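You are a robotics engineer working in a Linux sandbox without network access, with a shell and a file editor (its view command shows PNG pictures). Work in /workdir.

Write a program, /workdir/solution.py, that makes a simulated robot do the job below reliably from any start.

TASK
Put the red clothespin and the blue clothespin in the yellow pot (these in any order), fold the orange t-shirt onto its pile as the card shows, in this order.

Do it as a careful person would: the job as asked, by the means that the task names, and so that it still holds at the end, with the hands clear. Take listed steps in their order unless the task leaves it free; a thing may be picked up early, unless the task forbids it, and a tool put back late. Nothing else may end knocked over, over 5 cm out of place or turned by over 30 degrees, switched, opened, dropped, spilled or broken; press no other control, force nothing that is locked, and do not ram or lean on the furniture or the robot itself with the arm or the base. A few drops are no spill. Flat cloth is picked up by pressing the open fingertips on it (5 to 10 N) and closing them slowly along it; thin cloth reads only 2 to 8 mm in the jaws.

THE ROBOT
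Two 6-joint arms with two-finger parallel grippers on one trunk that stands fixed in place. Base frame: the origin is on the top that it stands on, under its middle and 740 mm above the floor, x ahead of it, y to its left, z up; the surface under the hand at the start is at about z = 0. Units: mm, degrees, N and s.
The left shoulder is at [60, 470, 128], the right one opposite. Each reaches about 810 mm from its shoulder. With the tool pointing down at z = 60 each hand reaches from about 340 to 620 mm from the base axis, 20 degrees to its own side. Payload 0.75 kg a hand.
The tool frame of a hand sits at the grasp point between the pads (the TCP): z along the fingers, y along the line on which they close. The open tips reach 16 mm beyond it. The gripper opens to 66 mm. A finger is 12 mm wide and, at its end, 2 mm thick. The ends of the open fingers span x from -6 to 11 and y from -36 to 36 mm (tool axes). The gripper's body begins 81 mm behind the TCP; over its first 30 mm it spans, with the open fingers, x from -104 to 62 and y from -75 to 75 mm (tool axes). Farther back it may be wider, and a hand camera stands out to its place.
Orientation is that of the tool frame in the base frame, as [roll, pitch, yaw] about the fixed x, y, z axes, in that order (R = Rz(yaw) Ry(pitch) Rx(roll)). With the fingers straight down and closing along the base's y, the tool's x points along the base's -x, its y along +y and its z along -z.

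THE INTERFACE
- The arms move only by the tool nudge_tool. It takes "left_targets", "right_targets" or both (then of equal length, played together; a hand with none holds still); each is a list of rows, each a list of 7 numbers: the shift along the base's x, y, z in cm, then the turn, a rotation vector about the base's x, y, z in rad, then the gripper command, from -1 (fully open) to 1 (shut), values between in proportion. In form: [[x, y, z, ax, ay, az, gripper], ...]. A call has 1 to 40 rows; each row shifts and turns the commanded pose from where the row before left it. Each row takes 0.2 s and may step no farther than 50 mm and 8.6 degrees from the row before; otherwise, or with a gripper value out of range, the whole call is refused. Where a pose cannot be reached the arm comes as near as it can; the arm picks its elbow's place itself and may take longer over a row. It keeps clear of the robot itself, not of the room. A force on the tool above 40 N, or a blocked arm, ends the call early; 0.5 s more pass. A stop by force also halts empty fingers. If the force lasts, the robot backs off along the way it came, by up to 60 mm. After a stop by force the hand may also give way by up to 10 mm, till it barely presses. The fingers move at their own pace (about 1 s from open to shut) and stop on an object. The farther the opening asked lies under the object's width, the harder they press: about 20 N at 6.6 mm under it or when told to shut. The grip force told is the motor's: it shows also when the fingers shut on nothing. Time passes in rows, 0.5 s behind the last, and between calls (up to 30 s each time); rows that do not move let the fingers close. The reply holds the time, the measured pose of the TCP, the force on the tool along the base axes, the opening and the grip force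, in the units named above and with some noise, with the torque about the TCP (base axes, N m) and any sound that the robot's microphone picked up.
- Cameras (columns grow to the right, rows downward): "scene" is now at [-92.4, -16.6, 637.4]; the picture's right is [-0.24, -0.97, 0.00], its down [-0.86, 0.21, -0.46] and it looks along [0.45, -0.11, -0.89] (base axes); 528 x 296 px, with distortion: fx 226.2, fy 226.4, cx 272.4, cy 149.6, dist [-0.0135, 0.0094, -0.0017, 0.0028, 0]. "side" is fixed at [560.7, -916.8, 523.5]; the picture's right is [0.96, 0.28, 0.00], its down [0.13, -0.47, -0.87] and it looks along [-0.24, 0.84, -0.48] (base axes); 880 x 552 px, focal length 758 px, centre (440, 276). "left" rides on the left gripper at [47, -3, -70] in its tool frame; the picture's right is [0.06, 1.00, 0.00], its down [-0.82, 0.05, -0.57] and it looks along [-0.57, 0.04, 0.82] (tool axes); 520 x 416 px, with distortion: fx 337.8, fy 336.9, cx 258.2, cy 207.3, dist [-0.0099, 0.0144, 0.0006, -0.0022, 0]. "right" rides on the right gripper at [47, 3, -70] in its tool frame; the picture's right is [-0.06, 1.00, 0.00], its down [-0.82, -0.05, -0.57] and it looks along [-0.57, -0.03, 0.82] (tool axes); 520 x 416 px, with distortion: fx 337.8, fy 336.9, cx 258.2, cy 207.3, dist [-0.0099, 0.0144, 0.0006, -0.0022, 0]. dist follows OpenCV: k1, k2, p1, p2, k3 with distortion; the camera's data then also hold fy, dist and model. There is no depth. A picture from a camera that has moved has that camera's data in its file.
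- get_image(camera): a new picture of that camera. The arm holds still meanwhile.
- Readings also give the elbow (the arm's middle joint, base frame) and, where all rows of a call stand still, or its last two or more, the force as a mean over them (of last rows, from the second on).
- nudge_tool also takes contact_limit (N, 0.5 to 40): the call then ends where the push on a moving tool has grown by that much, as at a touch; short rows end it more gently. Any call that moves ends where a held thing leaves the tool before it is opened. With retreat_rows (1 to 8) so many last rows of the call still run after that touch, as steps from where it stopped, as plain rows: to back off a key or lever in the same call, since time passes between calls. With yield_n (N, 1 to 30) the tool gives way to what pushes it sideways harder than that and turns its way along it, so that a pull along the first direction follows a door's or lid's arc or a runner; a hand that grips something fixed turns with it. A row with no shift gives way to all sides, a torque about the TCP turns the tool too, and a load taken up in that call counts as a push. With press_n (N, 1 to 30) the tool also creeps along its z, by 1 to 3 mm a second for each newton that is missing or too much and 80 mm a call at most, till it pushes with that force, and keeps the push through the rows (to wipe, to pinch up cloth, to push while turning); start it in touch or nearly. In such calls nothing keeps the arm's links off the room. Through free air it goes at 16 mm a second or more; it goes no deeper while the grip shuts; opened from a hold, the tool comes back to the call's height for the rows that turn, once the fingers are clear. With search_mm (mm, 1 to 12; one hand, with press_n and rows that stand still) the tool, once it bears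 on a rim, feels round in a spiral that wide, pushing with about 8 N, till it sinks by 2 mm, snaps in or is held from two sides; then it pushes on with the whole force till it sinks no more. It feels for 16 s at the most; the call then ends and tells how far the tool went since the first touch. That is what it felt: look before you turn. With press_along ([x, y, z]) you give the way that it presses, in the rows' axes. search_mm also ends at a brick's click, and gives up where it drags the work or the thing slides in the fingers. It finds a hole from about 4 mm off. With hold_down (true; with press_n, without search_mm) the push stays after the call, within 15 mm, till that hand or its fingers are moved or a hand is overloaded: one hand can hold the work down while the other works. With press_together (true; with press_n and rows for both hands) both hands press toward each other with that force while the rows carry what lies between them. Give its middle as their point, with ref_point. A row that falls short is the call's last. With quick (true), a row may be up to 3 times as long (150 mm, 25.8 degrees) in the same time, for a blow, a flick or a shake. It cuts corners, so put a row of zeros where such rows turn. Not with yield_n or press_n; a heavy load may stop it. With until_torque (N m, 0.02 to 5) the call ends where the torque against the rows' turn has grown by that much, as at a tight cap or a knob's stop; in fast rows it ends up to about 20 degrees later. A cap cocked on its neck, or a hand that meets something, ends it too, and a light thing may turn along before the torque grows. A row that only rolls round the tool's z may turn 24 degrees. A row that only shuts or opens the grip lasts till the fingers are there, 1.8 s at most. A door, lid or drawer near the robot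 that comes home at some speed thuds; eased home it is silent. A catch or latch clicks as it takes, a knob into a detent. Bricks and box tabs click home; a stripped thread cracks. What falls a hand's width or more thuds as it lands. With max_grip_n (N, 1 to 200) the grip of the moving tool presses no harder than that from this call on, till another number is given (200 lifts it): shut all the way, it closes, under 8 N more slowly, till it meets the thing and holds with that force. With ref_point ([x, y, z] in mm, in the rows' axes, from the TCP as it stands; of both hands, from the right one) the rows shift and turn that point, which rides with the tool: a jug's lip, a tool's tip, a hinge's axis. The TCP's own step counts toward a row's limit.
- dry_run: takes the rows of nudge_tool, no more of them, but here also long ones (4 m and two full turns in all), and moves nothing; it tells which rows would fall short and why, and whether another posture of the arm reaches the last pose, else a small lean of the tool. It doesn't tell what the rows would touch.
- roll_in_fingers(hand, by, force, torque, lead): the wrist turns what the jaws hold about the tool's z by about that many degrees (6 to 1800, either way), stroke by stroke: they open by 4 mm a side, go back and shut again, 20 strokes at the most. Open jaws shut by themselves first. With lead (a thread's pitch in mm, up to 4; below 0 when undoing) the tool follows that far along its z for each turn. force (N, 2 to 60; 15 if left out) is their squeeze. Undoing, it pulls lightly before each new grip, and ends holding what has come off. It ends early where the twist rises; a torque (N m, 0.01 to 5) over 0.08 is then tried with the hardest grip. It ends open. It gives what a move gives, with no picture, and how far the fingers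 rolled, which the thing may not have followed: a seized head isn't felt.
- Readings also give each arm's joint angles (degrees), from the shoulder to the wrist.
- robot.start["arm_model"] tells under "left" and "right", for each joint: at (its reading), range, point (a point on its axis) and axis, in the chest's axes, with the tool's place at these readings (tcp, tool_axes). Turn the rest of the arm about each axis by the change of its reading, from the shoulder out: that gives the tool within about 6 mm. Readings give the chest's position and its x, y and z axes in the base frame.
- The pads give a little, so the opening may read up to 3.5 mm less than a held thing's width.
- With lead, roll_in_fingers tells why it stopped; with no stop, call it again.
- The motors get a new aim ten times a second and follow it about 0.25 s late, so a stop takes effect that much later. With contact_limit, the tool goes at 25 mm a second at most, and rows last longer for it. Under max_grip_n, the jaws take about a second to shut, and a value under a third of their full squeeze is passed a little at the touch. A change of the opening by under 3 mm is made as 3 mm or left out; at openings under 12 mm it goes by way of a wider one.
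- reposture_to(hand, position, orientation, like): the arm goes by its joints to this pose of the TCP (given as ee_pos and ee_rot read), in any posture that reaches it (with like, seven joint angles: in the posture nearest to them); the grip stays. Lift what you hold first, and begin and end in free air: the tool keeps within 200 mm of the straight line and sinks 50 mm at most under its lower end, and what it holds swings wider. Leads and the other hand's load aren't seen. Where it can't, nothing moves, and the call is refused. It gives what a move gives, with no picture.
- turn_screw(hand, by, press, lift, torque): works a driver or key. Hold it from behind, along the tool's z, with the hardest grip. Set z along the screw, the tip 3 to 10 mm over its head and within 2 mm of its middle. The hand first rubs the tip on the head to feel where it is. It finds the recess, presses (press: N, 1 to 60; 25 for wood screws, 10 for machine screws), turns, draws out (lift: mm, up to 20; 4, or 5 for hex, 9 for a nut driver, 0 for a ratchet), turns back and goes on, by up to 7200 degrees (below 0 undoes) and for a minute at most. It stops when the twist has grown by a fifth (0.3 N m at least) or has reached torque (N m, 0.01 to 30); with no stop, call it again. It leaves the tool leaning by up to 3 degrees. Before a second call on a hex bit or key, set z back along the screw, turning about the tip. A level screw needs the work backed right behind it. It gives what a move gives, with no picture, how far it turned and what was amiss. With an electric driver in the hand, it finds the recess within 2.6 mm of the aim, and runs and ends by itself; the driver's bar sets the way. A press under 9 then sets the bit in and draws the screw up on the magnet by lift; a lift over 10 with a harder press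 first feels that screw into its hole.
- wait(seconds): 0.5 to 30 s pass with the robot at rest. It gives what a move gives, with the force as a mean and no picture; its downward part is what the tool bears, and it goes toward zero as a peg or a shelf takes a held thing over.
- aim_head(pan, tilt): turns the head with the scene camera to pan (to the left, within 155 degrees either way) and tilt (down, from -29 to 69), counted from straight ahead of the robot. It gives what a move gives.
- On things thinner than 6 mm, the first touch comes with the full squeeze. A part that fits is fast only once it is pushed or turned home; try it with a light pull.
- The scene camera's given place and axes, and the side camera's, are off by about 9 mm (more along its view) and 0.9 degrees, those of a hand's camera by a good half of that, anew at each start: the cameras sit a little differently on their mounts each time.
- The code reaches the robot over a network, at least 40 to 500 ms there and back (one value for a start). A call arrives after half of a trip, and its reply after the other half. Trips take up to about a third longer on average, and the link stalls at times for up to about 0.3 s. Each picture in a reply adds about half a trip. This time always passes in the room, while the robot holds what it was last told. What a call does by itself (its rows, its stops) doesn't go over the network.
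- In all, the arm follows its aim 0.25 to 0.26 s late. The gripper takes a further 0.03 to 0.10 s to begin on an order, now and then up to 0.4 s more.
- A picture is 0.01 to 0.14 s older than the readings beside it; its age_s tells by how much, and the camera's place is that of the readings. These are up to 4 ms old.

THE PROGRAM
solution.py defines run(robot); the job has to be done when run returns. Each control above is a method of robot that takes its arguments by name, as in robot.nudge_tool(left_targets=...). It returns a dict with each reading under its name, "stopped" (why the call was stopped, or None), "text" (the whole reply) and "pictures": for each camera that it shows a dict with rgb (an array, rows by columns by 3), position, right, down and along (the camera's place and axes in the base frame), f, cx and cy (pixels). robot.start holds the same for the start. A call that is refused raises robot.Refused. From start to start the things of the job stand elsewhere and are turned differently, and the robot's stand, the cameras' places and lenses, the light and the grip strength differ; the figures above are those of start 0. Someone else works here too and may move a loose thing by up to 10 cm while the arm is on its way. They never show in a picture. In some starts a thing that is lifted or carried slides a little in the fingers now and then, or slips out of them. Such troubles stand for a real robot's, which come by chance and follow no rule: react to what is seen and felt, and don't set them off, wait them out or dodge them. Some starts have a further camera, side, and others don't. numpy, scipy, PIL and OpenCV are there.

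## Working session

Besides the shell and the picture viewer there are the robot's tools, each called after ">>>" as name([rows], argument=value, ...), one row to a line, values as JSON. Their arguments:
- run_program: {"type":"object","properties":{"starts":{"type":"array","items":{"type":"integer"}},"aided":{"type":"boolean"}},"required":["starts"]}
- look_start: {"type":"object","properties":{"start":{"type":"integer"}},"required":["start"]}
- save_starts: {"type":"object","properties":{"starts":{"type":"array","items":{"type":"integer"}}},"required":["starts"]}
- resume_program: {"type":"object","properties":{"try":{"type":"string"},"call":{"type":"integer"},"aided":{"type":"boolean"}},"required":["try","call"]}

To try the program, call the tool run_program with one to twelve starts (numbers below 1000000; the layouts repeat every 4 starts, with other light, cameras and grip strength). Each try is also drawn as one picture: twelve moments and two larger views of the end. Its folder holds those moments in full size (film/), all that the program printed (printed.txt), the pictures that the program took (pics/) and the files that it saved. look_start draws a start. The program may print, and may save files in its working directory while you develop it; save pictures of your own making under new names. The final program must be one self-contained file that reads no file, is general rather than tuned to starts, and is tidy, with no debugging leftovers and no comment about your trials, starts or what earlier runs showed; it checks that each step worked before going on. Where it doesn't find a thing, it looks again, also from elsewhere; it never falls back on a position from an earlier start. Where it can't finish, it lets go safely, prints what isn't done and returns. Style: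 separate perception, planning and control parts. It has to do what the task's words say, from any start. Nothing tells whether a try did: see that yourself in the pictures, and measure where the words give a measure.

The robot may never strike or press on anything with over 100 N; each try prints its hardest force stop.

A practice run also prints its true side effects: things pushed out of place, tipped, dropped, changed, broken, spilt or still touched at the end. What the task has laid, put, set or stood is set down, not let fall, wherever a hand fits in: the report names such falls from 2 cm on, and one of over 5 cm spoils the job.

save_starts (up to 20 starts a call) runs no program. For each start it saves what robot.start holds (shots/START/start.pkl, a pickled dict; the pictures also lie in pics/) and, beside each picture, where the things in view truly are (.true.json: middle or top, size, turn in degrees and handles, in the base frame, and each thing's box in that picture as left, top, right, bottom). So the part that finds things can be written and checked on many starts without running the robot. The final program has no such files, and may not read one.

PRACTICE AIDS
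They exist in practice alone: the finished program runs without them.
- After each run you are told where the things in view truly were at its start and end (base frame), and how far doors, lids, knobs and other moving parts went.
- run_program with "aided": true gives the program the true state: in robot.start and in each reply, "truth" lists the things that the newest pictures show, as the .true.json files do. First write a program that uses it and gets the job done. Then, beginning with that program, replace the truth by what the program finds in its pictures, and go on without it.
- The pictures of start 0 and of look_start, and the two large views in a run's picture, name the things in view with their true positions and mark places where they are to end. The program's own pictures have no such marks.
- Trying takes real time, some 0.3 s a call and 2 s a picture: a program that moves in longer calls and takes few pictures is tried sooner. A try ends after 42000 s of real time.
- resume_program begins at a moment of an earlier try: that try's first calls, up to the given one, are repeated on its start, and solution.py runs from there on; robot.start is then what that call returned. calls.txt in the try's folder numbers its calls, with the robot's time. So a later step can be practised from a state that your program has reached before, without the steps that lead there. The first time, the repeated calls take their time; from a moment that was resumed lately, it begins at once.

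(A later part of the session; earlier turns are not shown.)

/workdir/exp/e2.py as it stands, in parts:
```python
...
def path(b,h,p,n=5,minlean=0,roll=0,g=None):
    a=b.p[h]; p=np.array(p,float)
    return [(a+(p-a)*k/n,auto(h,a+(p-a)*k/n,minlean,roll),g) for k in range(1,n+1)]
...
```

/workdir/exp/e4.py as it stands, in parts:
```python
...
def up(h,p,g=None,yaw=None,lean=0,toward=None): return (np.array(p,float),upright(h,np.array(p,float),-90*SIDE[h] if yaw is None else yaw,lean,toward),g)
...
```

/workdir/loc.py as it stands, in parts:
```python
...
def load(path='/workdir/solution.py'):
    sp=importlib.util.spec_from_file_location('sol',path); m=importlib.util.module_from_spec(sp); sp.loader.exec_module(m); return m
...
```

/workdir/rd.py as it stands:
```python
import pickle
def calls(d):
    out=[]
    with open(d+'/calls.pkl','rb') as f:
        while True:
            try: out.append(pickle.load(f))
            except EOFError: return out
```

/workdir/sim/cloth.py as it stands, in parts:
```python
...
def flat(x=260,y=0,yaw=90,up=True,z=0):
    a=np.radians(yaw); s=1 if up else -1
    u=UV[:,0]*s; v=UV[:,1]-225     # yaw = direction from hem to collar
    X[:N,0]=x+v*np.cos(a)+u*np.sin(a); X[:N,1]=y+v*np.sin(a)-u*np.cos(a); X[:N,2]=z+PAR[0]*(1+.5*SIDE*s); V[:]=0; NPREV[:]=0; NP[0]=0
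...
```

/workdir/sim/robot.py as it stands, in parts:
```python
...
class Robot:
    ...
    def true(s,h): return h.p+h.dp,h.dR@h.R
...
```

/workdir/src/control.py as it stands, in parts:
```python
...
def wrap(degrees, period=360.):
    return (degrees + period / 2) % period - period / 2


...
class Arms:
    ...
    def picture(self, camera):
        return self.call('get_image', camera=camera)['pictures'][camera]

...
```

View /workdir/tmp/a.png

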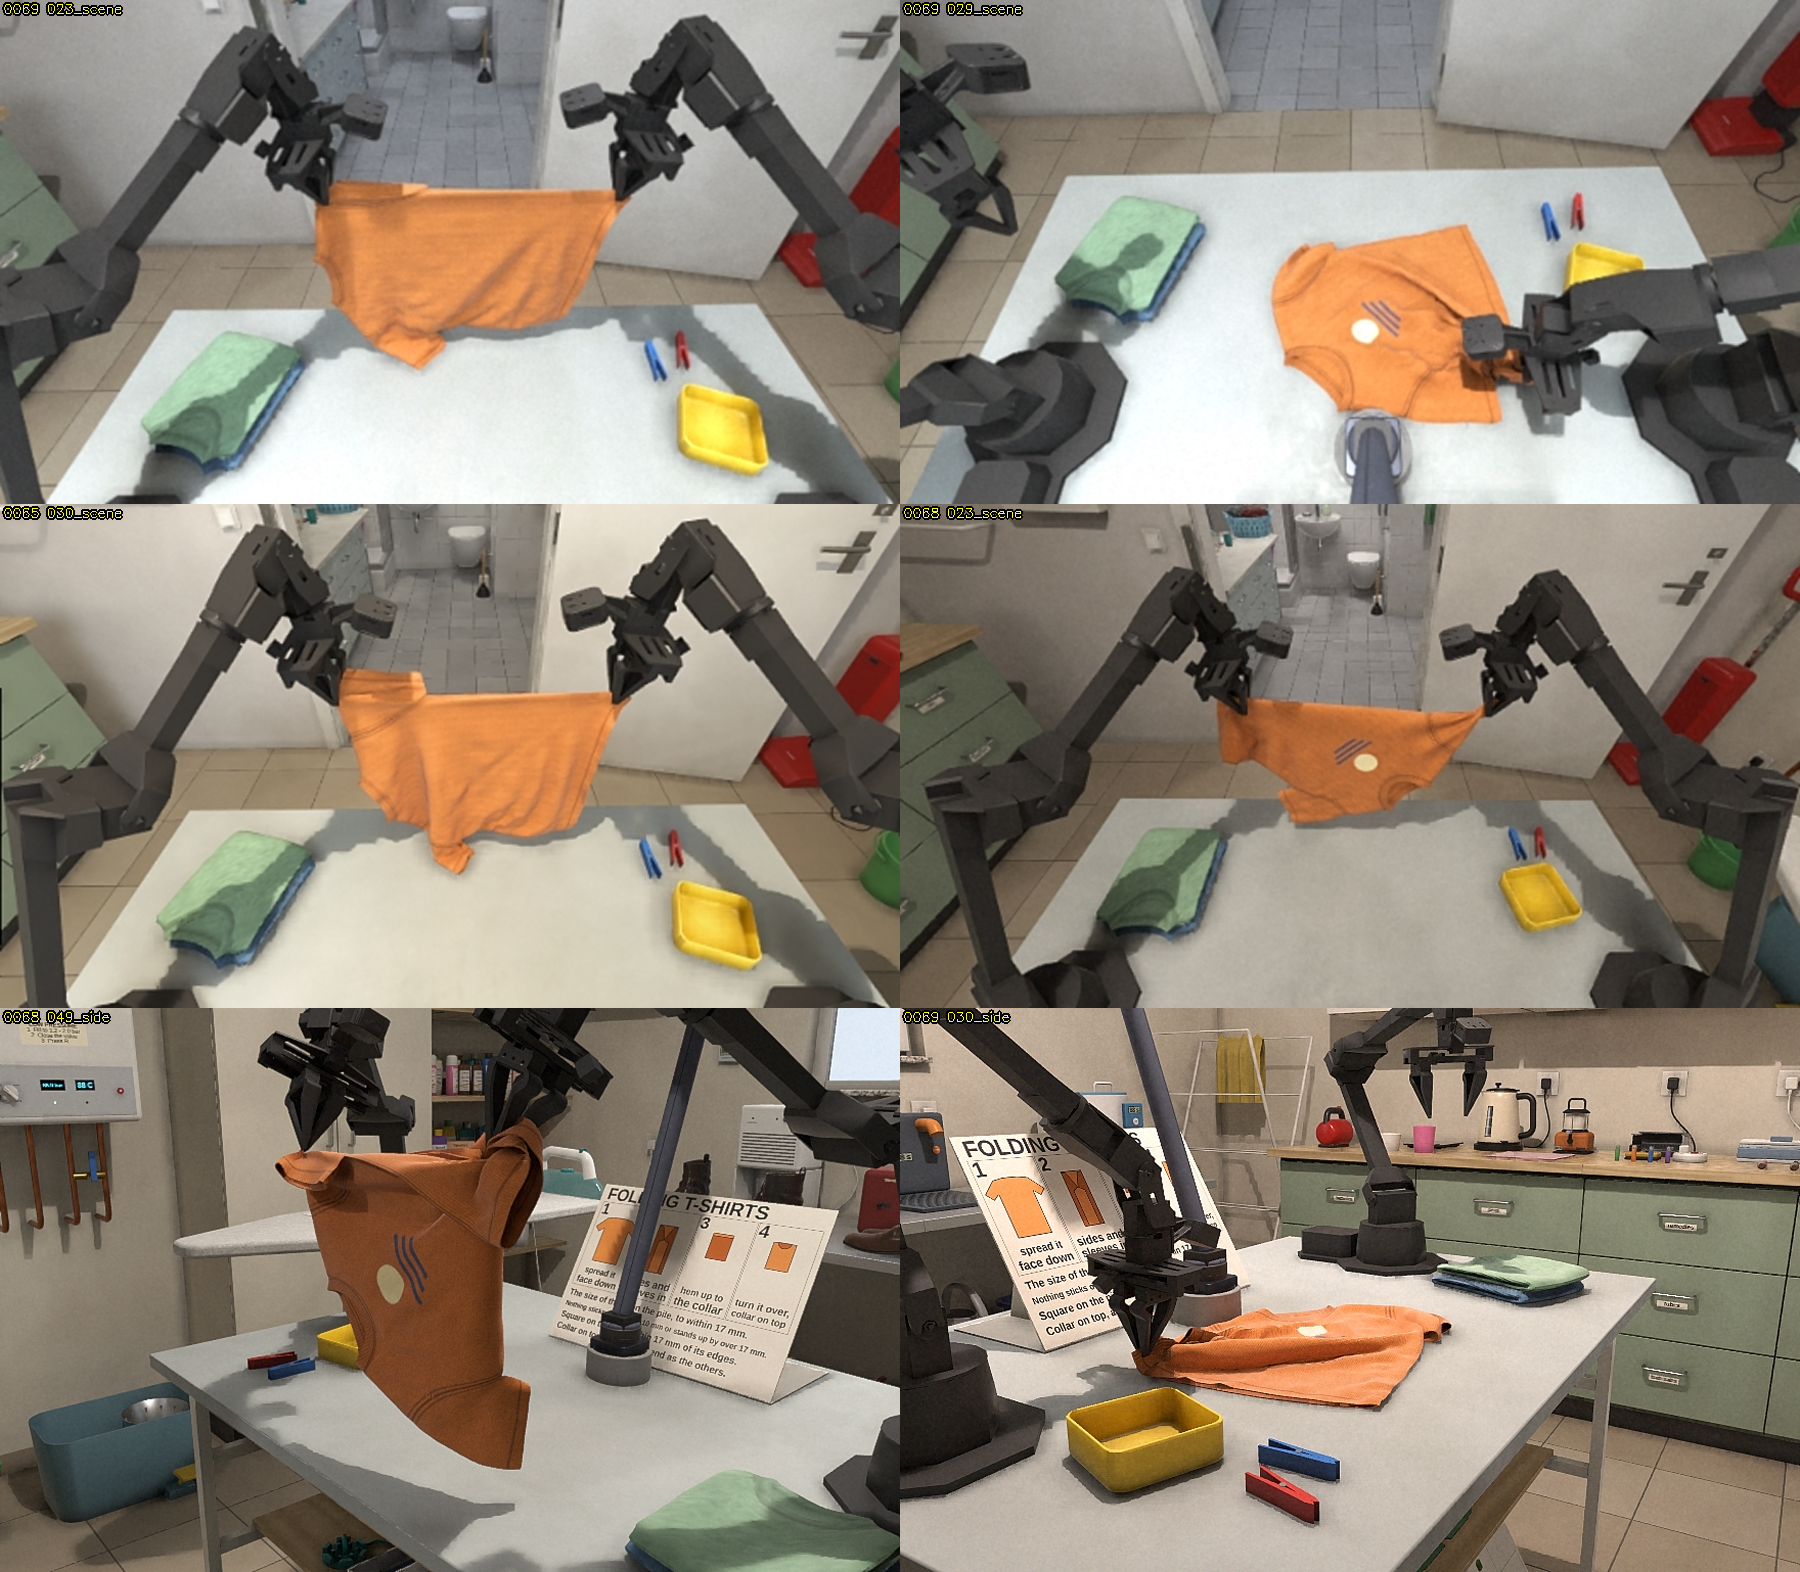

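```bash
cd /workdir
python3 - <<'E'
import rd,numpy as np
for s in range(12):
    c=rd.calls(f'runs/006_start{s}'); t0=0;prev=None
    for n,rt,name,kw,r,aims in c:
        t=r.get('time_s')
        if t is None: continue
        rows=max([len(v) for k,v in kw.items() if 'targets' in k]+[0])
        if rows and t-t0-rows*.2>3.2 and s in (2,3,6,8,9):
            print(s,n,rows,'%.1f'%(t-t0),[k for k in r if 'slow' in k or 'long' in k or 'took' in k])
            for h in ('left','right'):
                if h+'_targets' in kw: print('    ',h,np.round(prev[h+'_joint angles']).astype(int),'->',np.round(r[h+'_joint angles']).astype(int))
        t0=t;prev=r
c=rd.calls('runs/006_start9'); 
for k in (2,16): print([ (a,b) for a,b in c[k][4].items() if not a.startswith(('left_','right_','truth','text','chest'))])
E
```

```text
2 3 16 8.8 []
     left [ 65  49   0  19   0 113  65] -> [62 33  0 74  1 74 -8]
     right [ 25 -21   0 103   0  99  25] -> [  5 -29   0 112  50  92 -81]
2 31 6 7.2 []
     left [  17    5    0  110   92   73 -113] -> [  47   21    0   88  100   46 -109]
2 53 11 8.1 []
     left [ 85  -8   0 136   2  51  -6] -> [ 25 -36   0 106   2 110 -15]
     right [ 87  10   0 118   0  53  -2] -> [ 27 -36   0 109   0 108 -13]
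3 3 16 9.5 []
     left [ 64  39   0  39   0 103  64] -> [65 21  0 94  2 66 -5]
     right [ 19 -20   0  96   0 105  19] -> [  4 -29   0 112  50  92 -81]
3 17 6 5.0 []
     left [  23  -12    0  129   95   68 -116] -> [  53   14    0   99  109   41 -118]
6 3 16 8.7 []
     left [ 65  49   0  22   0 111  65] -> [62 33  0 74  2 74 -8]
     right [ 17 -19   0  92   0 108  17] -> [  4 -30   0 112  50  92 -81]
6 17 5 7.0 []
     right [ 25 -21   0 121  89  65 -98] -> [ 51  -1   0 100  93  39 -98]
8 3 16 6.5 []
     left [ 0 -4  0 92  0 93  0] -> [65 37  0 68  0 74 -5]
     right [ 26 -17   0 104   0  94  26] -> [  4 -29   0 112  50  92 -81]
8 17 7 7.9 []
     left [  23  -13    0  128   95   67 -115] -> [  58   19    0   89  110   34 -116]
8 30 4 7.1 []
     right [ 64  64   0  27   1  61 -40] -> [ 64  70   0  16   1  65 -40]
8 35 4 7.2 []
     right [ 62  61   0  33   0  54 -41] -> [ 63  66   0  26   0  56 -41]
8 44 11 8.6 []
     left [ 86  -7   0 136   0  49  -5] -> [ 24 -36   0 108   0 108 -16]
     right [ 86  10   0 118   0  52  -4] -> [ 26 -36   0 111   0 107 -14]
9 3 16 9.3 []
     left [ 0 -4  0 99  0 86  0] -> [64 37  0 68  0 75 -6]
     right [ 27 -14   0  90   0 105  26] -> [  4 -29   0 112  50  92 -81]
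9 17 5 7.3 []
     left [  17   -1    0  109   90   73 -106] -> [  43   14    0   91   97   47 -105]
[('stopped', None), ('time_s', 10.8), ("left joints allow a turn about the tool's z of", [170.0, -180.0]), ("right joints allow a turn about the tool's z of", [250.0, -90.0]), ('head pan, tilt', [0.0, 38.1])]
[('stopped', None), ('time_s', 32.3), ("left joints allow a turn about the tool's z of", [70.0, -280.0]), ('head pan, tilt', [0.0, 38.1])]
```

```bash
cd /workdir && cat shots/0/pics/*scene.json | head -30; python3 - <<'E'
import json,glob,pickle
print(glob.glob('shots/0/pics/*'))
t=json.load(open(glob.glob('shots/1/pics/*scene.true.json')[0]))
for x in (t if isinstance(t,list) else t['things'] if 'things' in t else t.values()):
    if any(k in x['name'] for k in ('pin','pot','shirt')): print(x)
s=pickle.load(open('shots/1/start.pkl','rb')); print({k:(v if k!='rgb' else v.shape) for k,v in s['pictures']['scene'].items()})
E
cat runs/006_start9/pics/029_scene.json
```

```text
{"position": [-92.4, -16.6, 637.4], "right": [-0.2383, -0.9712, 0.0], "down": [-0.8612, 0.2113, -0.4623], "along": [0.4489, -0.1102, -0.8867], "f": 226.2, "cx": 272.4, "cy": 149.6, "fy": 226.4, "dist": [-0.0135, 0.0094, -0.0017, 0.0028, 0], "model": "radial", "age_s": 0.045}['shots/0/pics/000_scene.png', 'shots/0/pics/000_left.json', 'shots/0/pics/000_left.png', 'shots/0/pics/000_side.true.json', 'shots/0/pics/000_scene.json', 'shots/0/pics/000_scene.true.json', 'shots/0/pics/000_right.true.json', 'shots/0/pics/000_right.png', 'shots/0/pics/000_left.true.json', 'shots/0/pics/000_side.json', 'shots/0/pics/000_right.json', 'shots/0/pics/000_side.png']
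{'name': 'red clothespin', 'centre': [408.0, -382.0, 9.0], 'size': [18.0, 78.0, 17.0], 'yaw': 75.0, 'tilt': 0, 'foot_top_z': [0.0, 17.0], 'box': [296, 61, 306, 82]}
{'name': 'yellow pot', 'top': [251.0, -377.0, 4.0], 'size': [100.0, 100.0], 'yaw': 71.0}
{'name': 'blue clothespin', 'centre': [385.0, -325.0, 9.0], 'size': [18.0, 78.0, 17.0], 'yaw': 90.0, 'tilt': 0, 'foot_top_z': [0.0, 17.0], 'box': [283, 72, 296, 92]}
{'name': 'orange t-shirt', 'centre': [284.0, -12.0, 34.0], 'corners': [[388.0, -27.0, 1.0], [289.0, 104.0, 8.0], [179.0, 19.0, 2.0], [284.0, -103.0, 7.0]], 'top_z': 113.0, 'own_corners': [[278.0, -53.0, 1.0], [258.0, -3.0, 2.0], [277.0, 103.0, 1.0], [343.0, -50.0, 1.0]], 'lies_open': 0.18, 'neck': [276.0, 24.0, 44.0], 'box': [169, 104, 238, 177]}
{'name': 'folded green t-shirt', 'centre': [318.0, 414.0, 31.0], 'size': [189.0, 229.0, 21.0], 'yaw': 73.0, 'tilt': 0, 'foot_top_z': [21.0, 42.0], 'box': [-2, 147, 89, 234]}
{'name': 'folded blue t-shirt', 'centre': [308.0, 412.0, 10.0], 'size': [189.0, 229.0, 21.0], 'yaw': 70.0, 'tilt': 0, 'foot_top_z': [-2.0, 22.0], 'box': [10, 152, 97, 236]}
{'name': 'pot', 'centre': [251.0, -377.0, 20.0], 'size': [110.0, 110.0, 40.0], 'yaw': 71.0, 'tilt': 0, 'foot_top_z': [0.0, 40.0], 'box': [303, 84, 345, 122]}
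{'position': array([-99. , -29. , 635.6]), 'right': array([-0.4303, -0.9027,  0.    ]), 'down': array([-0.8111,  0.3867, -0.4388]), 'along': array([ 0.3961, -0.1888, -0.8986]), 'f': 241.7, 'cx': 272.4, 'cy': 149.6, 'fy': 241.9, 'dist': array([-0.0135,  0.0094, -0.0017,  0.0028,  0.    ]), 'model': 'radial', 'age_s': 0.041, 'rgb': (296, 528, 3)}
{"position": [-84.4, 0.0, 643.1], "right": [0.0001, -1.0, 0.0], "down": [-0.8481, -0.0001, -0.5299], "along": [0.5299, 0.0001, -0.8481], "f": 256.4, "cx": 272.4, "cy": 149.6, "fy": 256.5, "dist": [-0.0135, 0.0094, -0.0017, 0.0028, 0], "model": "radial", "age_s": 0.127}
```

```bash
cd /workdir && cat > rd.py <<'E'
import pickle,json,glob,os,cv2,numpy as np
def calls(d):
    out=[]
    with open(d+'/calls.pkl','rb') as f:
        while True:
            try: out.append(pickle.load(f))
            except EOFError: return out
def pic(f):
    p=json.load(open(f[:-4]+'.json')); p={k:(np.array(v) if isinstance(v,list) else v) for k,v in p.items()}; p['rgb']=cv2.imread(f)[...,::-1].copy(); return p
def tile(ims,cols,out,labels=None):
    ims=[np.ascontiguousarray(np.clip(i,0,255).astype(np.uint8)) for i in ims]; H=max(i.shape[0] for i in ims); W=max(i.shape[1] for i in ims)
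    big=np.zeros((H*-(-len(ims)//cols),W*cols,3),np.uint8)
    for k,i in enumerate(ims):
        if i.ndim==2: i=np.dstack([i]*3)
        if labels: cv2.putText(i,str(labels[k]),(3,13),0,.45,(0,0,0),3); cv2.putText(i,str(labels[k]),(3,13),0,.45,(255,255,0),1)
        big[k//cols*H:k//cols*H+i.shape[0],k%cols*W:k%cols*W+i.shape[1]]=i
    cv2.imwrite(out,big[...,::-1])
E
cat > src/view.py <<'E'


class View:
    """One picture with its camera's geometry."""

    def __init__(self, picture, shift=(0., 0., 0.), twist=np.eye(3)):
        self.rgb = np.asarray(picture['rgb'])
        self.eye = np.asarray(picture['position'], float) + shift
        self.axes = twist @ np.column_stack([picture[name] for name in ('right', 'down', 'along')])
        self.lens = np.array([[picture['f'], 0, picture['cx']],
                              [0, picture.get('fy', picture['f']), picture['cy']], [0, 0, 1.]])
        self.dist = np.asarray(picture.get('dist', np.zeros(5)), float)

    def pixels(self, points):
        local = (np.asarray(points, float) - self.eye) @ self.axes
        x, y = np.moveaxis(np.clip(local[..., :2] / np.maximum(local[..., 2:], 1e-3), -2.5, 2.5), -1, 0)
        k1, k2, p1, p2, k3 = self.dist
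        r2 = x * x + y * y
        radial = 1 + r2 * (k1 + r2 * (k2 + r2 * k3))
        bent = np.stack([x * radial + 2 * p1 * x * y + p2 * (r2 + 2 * x * x),
                         y * radial + p1 * (r2 + 2 * y * y) + 2 * p2 * x * y], -1)
        return bent * np.diag(self.lens)[:2] + self.lens[:2, 2]

    def rays(self, pixels):
        flat = cv2.undistortPoints(np.asarray(pixels, float).reshape(-1, 1, 2), self.lens, self.dist)[:, 0]
        return np.column_stack([flat, np.ones(len(flat))]) @ self.axes.T

    def ground(self, pixels, z):
        """Where the rays of these pixels meet the height z."""
        rays = self.rays(pixels)
        return (self.eye + rays * ((z - self.eye[2]) / np.minimum(rays[:, 2:], -1e-3)))[:, :2]

    def sample(self, image, points):
        where = self.pixels(points).astype(np.float32)
        return cv2.remap(image, where.reshape(-1, where.shape[-2], 2), None, cv2.INTER_LINEAR)
E
cat > tmp/t.py <<'E'
import sys; sys.path.insert(0,'/workdir'); from rd import *
exec(open('src/control.py').read()+open('src/view.py').read())
X,Y=np.meshgrid(np.arange(560,-120,-2.),np.arange(640,-640,-2.),indexing='ij'); ims=[]
for s in range(12):
    fs=sorted(glob.glob(f'runs/006_start{s}/pics/*scene.png')); v=View(pic(fs[-1]))
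    im=v.sample(v.rgb,np.dstack([X,Y,0*X+2])); c=calls(f'runs/006_start{s}'); T={}
    for k in c:
        for t in k[4].get('truth') or []: T[t['name']]=t
    px=lambda p:(int(round((640-p[1])/2)),int(round((560-p[0])/2)))
    for p in T['orange t-shirt']['own_corners']+[T['orange t-shirt']['neck'],T['red clothespin']['centre'],T['blue clothespin']['centre'],(0,0),(60,470),(60,-470)]: cv2.circle(im,px(p),2,(0,255,255),-1)
    ims.append(im)
tile(ims,3,'tmp/a.png',list(map(str,range(12))))
E
python3 tmp/t.py
```

```text
(no output)
```

View /workdir/tmp/a.png

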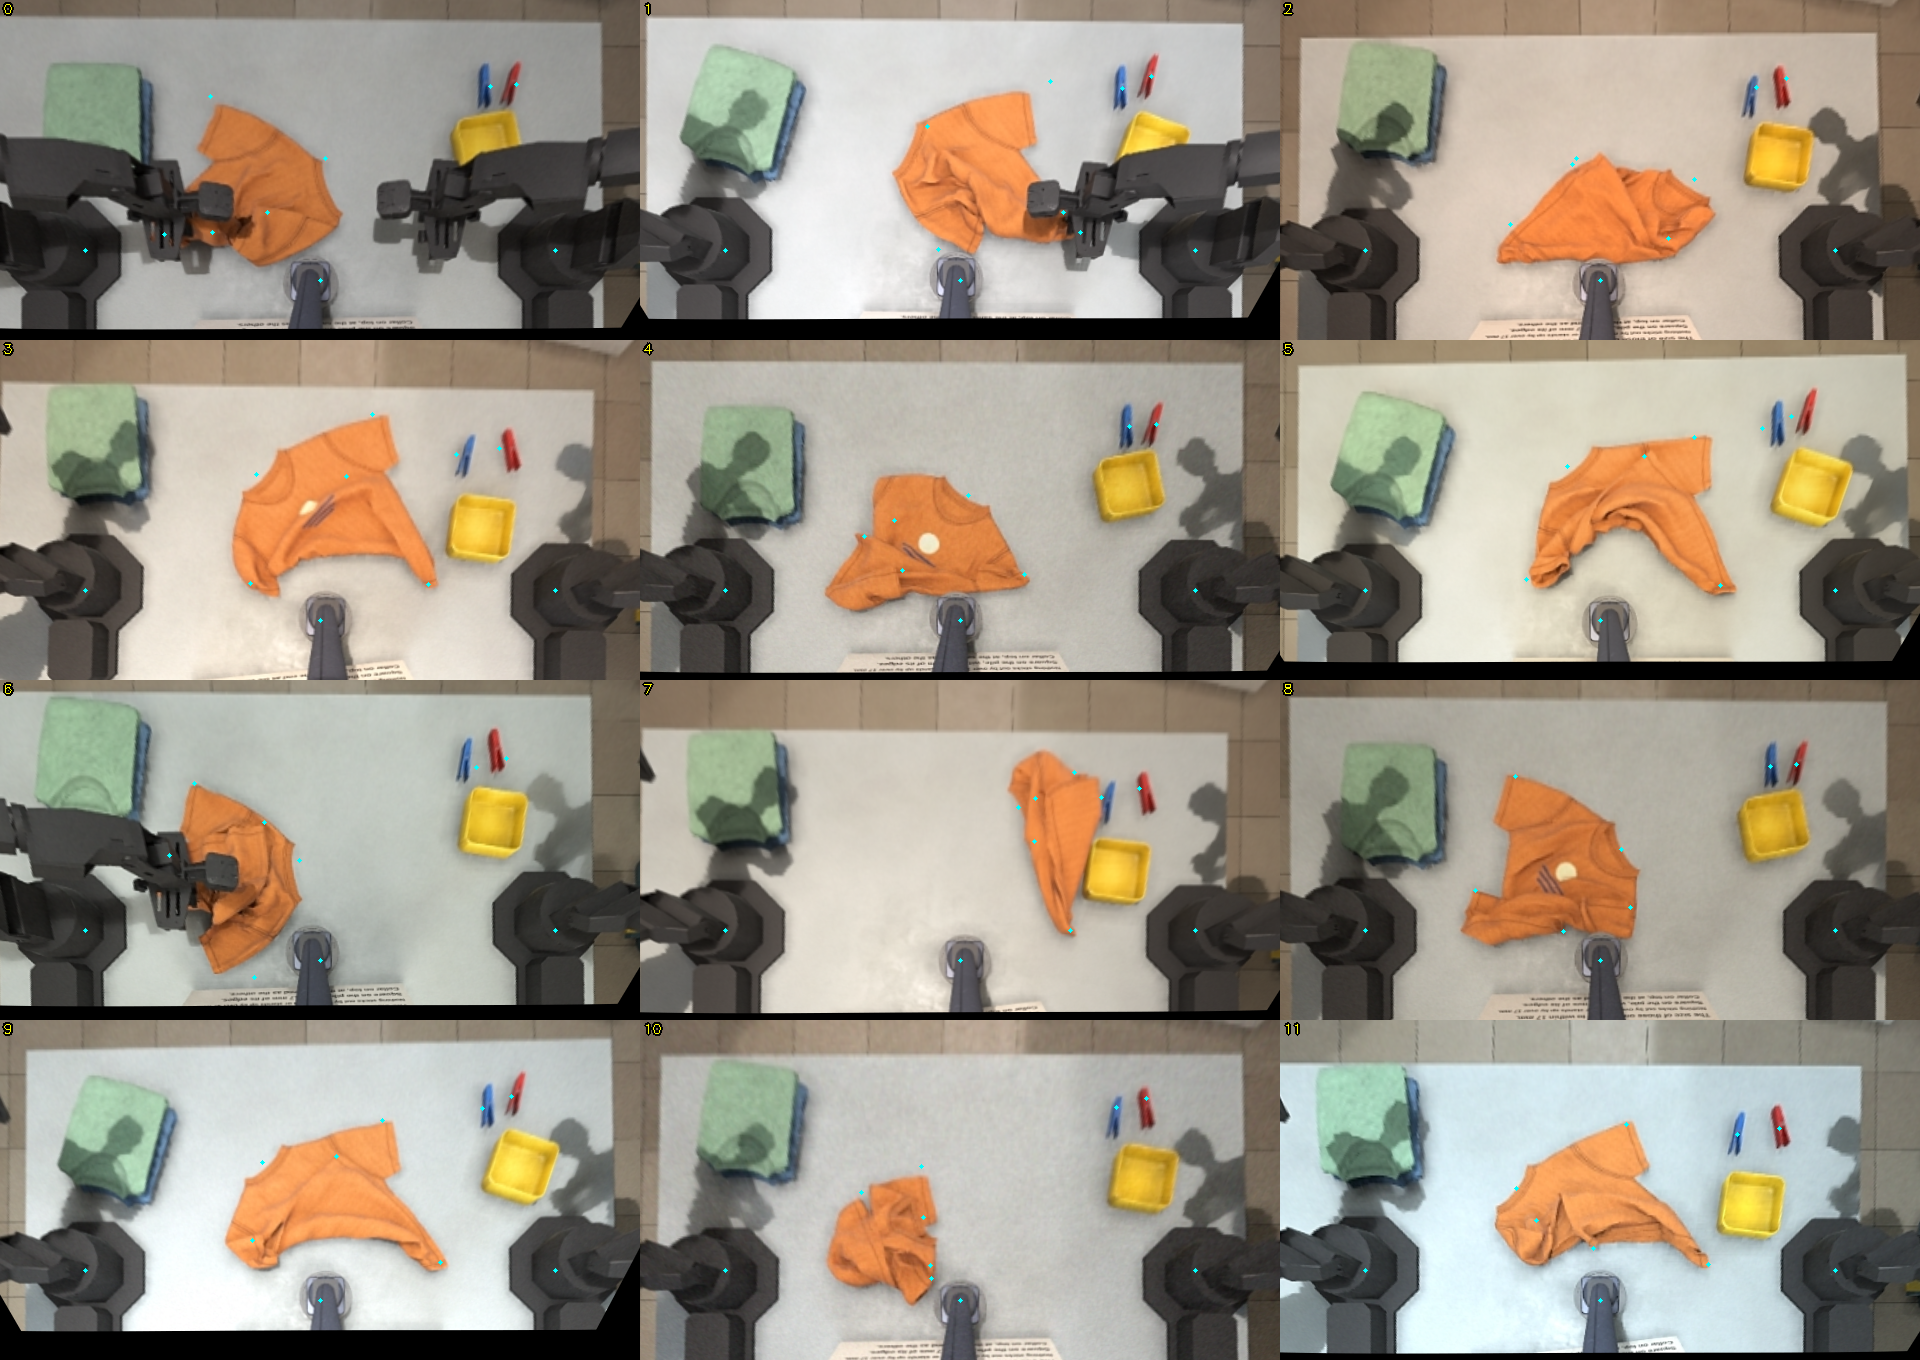

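```bash
cd /workdir && cat > tmp/t.py <<'E'
import sys; sys.path.insert(0,'/workdir'); from rd import *
exec(open('src/control.py').read()+open('src/view.py').read())
X,Y=np.meshgrid(np.arange(420,60,-4.),np.arange(500,-500,-4.),indexing='ij')
H=np.zeros((20,5,5))
for s in range(20):
  for cam in ('scene','right'):
    v=View(pic(f'shots/{s}/pics/000_{cam}.png')); T={t['name']:t for t in json.load(open(f'shots/{s}/pics/000_{cam}.true.json'))}
    if cam=='scene': p=v.sample(v.rgb,np.dstack([X,Y,0*X])).reshape(-1,3).astype('f')
    else: p=v.rgb.reshape(-1,3).astype('f')
    g=p[(np.ptp(p,axis=1)<.3*p.max(1))&(p.min(1)>60)]; w=np.median(g[g.sum(1)>=np.median(g.sum(1))],0)
    hsv=cv2.cvtColor((v.rgb/w).astype('f'),cv2.COLOR_RGB2HSV); hsv[...,0]=wrap(hsv[...,0]-120)+120
    o='%2d %s w%s'%(s,cam[0],w.astype(int))
    for n,(h0,h1) in (('orange t-shirt',(5,40)),('pot',(35,70)),('red clothespin',(-30,12)),('blue clothespin',(180,260)),('folded green t-shirt',(70,180))):
        if n not in T or (cam=='right' and s>7): continue
        l,t,r,b=np.maximum(T[n]['box'],0); q=hsv[t:b,l:r].reshape(-1,3); q=q[(q[:,0]>h0)&(q[:,0]<h1)&(q[:,1]>(.12 if 'green' in n else .4))]
        if len(q)>9: o+=' |%s h%s s%s'%(n[:3],np.percentile(q[:,0],[3,50,97]).round().astype(int),(np.percentile(q[:,1],[5,50])*100).astype(int))
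    if cam=='scene' or s<8: print(o.replace('  ',' ').replace('[ ','['))
E
python3 tmp/t.py
```

```text
Traceback (most recent call last):
  File "/workdir/tmp/t.py", line 7, in <module>
    v=View(pic(f'shots/{s}/pics/000_{cam}.png')); T={t['name']:t for t in json.load(open(f'shots/{s}/pics/000_{cam}.true.json'))}
                                                     ~^^^^^^^^
TypeError: string indices must be integers, not 'str'
```

```bash
cd /workdir && sed -i "s/true.json'))}/true.json'))['things']}/" tmp/t.py && python3 tmp/t.py
```

```text
 0 s w[168 168 165] |ora h[19 22 24] s[52 66] |pot h[42 44 46] s[51 76] |red h[0 2 6] s[41 56] |blu h[217 219 221] s[43 57]
 0 r w[176 175 175] |pot h[39 44 47] s[54 60] |red h[0 1 4] s[43 63] |blu h[216 218 221] s[42 57]
 1 s w[227 227 225] |ora h[21 23 27] s[51 63] |pot h[43 46 52] s[49 73] |red h[0 1 1] s[41 53] |blu h[217 218 220] s[42 54] |fol h[119 123 139] s[13 14]Traceback (most recent call last):
  File "/workdir/tmp/t.py", line 15, in <module>
    l,t,r,b=np.maximum(T[n]['box'],0); q=hsv[t:b,l:r].reshape(-1,3); q=q[(q[:,0]>h0)&(q[:,0]<h1)&(q[:,1]>(.12 if 'green' in n else .4))]
                       ~~~~^^^^^^^
KeyError: 'box'
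```

```bash
cd /workdir && sed -i "s/if n not in T or/if n not in T or 'box' not in T[n] or/" tmp/t.py && python3 tmp/t.py
```

```text
 0 s w[168 168 165] |ora h[19 22 24] s[52 66] |pot h[42 44 46] s[51 76] |red h[0 2 6] s[41 56] |blu h[217 219 221] s[43 57]
 0 r w[176 175 175] |pot h[39 44 47] s[54 60] |red h[0 1 4] s[43 63] |blu h[216 218 221] s[42 57]
 1 s w[227 227 225] |ora h[21 23 27] s[51 63] |pot h[43 46 52] s[49 73] |red h[0 1 1] s[41 53] |blu h[217 218 220] s[42 54] |fol h[119 123 139] s[13 14]
 1 r w[171 171 169] |red h[-1 1 2] s[42 56] |blu h[217 219 224] s[41 50]
 2 s w[211 195 179] |ora h[20 22 24] s[52 67] |pot h[42 45 50] s[52 75] |red h[1 3 6] s[42 63] |blu h[218 219 223] s[42 51]
 2 r w[180 174 160] |pot h[39 43 47] s[54 63] |red h[0 2 5] s[44 62] |blu h[217 218 224] s[42 56]
 3 s w[215 205 191] |ora h[20 23 26] s[50 63] |pot h[44 47 51] s[51 71] |red h[0 1 3] s[43 65] |blu h[217 220 223] s[40 46]
 3 r w[206 200 188] |red h[0 2 6] s[44 59] |blu h[217 219 226] s[41 51]
 4 s w[196 192 182] |ora h[19 23 25] s[50 64] |pot h[43 45 47] s[51 74] |red h[-1 2 8] s[44 56] |blu h[216 219 221] s[42 55] |fol h[116 124 146] s[13 15]
 4 r w[178 174 164] |pot h[40 44 48] s[48 60] |red h[1 2 5] s[43 61] |blu h[217 219 227] s[41 55]
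 5 s w[220 215 195] |ora h[20 23 25] s[51 64] |pot h[44 47 52] s[50 69] |red h[0 2 7] s[40 52] |blu h[217 218 221] s[40 54]
 5 r w[216 206 182] |red h[0 2 4] s[43 60] |blu h[217 219 225] s[41 51]
 6 s w[190 196 187] |ora h[20 22 25] s[53 68] |pot h[43 45 49] s[51 77] |red h[1 2 4] s[42 65] |blu h[216 218 221] s[40 51]
 6 r w[179 176 161] |pot h[41 44 49] s[54 61] |red h[0 1 2] s[42 59] |blu h[217 219 222] s[41 54]
 7 s w[212 205 193] |ora h[20 23 25] s[51 65] |pot h[43 45 49] s[50 72] |red h[1 2 4] s[43 64] |blu h[218 219 221] s[41 50]
 7 r w[231 225 213] |red h[1 2 4] s[41 46] |blu h[219 220 223] s[41 44]
 8 s w[179 174 162] |ora h[20 23 25] s[50 65] |pot h[43 45 47] s[50 78] |red h[1 2 8] s[42 56] |blu h[217 219 221] s[41 55] |fol h[114 122 145] s[14 16]
 9 s w[228 235 234] |ora h[21 24 26] s[50 62] |pot h[43 46 49] s[49 71] |red h[0 1 3] s[41 53] |blu h[216 218 220] s[41 55] |fol h[118 123 143] s[14 15]
10 s w[201 201 196] |ora h[20 22 24] s[49 65] |pot h[42 44 46] s[51 76] |red h[-1 2 6] s[44 62] |blu h[218 219 221] s[42 51] |fol h[115 124 154] s[13 15]
11 s w[212 232 238] |ora h[20 22 25] s[50 63] |pot h[43 44 49] s[53 74] |red h[-1 1 2] s[45 65] |blu h[215 217 219] s[41 56] |fol h[118 125 146] s[13 15]
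12 s w[228 220 207] |ora h[19 22 25] s[50 64] |pot h[43 46 53] s[49 72] |red h[0 2 4] s[42 55] |blu h[218 219 222] s[41 54]
13 s w[232 232 227] |ora h[21 23 25] s[50 64] |pot h[43 45 49] s[51 73] |red h[0 1 3] s[42 53] |blu h[217 219 221] s[42 54] |fol h[119 123 152] s[13 15]
14 s w[244 243 229] |ora h[22 25 32] s[49 59] |pot h[43 50 60] s[49 69] |red h[0 2 6] s[46 66] |blu h[215 218 220] s[41 50] |fol h[115 121 141] s[13 14]
15 s w[192 193 187] |ora h[20 22 25] s[52 66] |pot h[43 44 46] s[50 75] |red h[0 1 3] s[45 65] |blu h[217 218 221] s[42 51]
16 s w[221 217 200] |ora h[20 23 26] s[51 64] |pot h[43 46 51] s[50 70] |red h[-1 3 6] s[42 60] |blu h[217 218 220] s[42 56] |fol h[99 122 154] s[13 15]
17 s w[223 221 211] |ora h[19 23 25] s[51 65] |pot h[43 46 52] s[48 70] |red h[0 2 4] s[40 53] |blu h[217 218 221] s[42 53] |fol h[111 122 149] s[13 15]
18 s w[191 192 177] |ora h[21 23 25] s[53 66] |pot h[43 45 47] s[51 77] |red h[-1 3 6] s[46 64] |blu h[216 219 221] s[42 53] |fol h[116 123 144] s[13 15]
19 s w[215 209 198] |ora h[21 23 26] s[52 63] |pot h[43 45 50] s[52 75] |red h[0 2 3] s[43 66] |blu h[217 218 221] s[41 53] |fol h[114 123 144] s[14 15]
```

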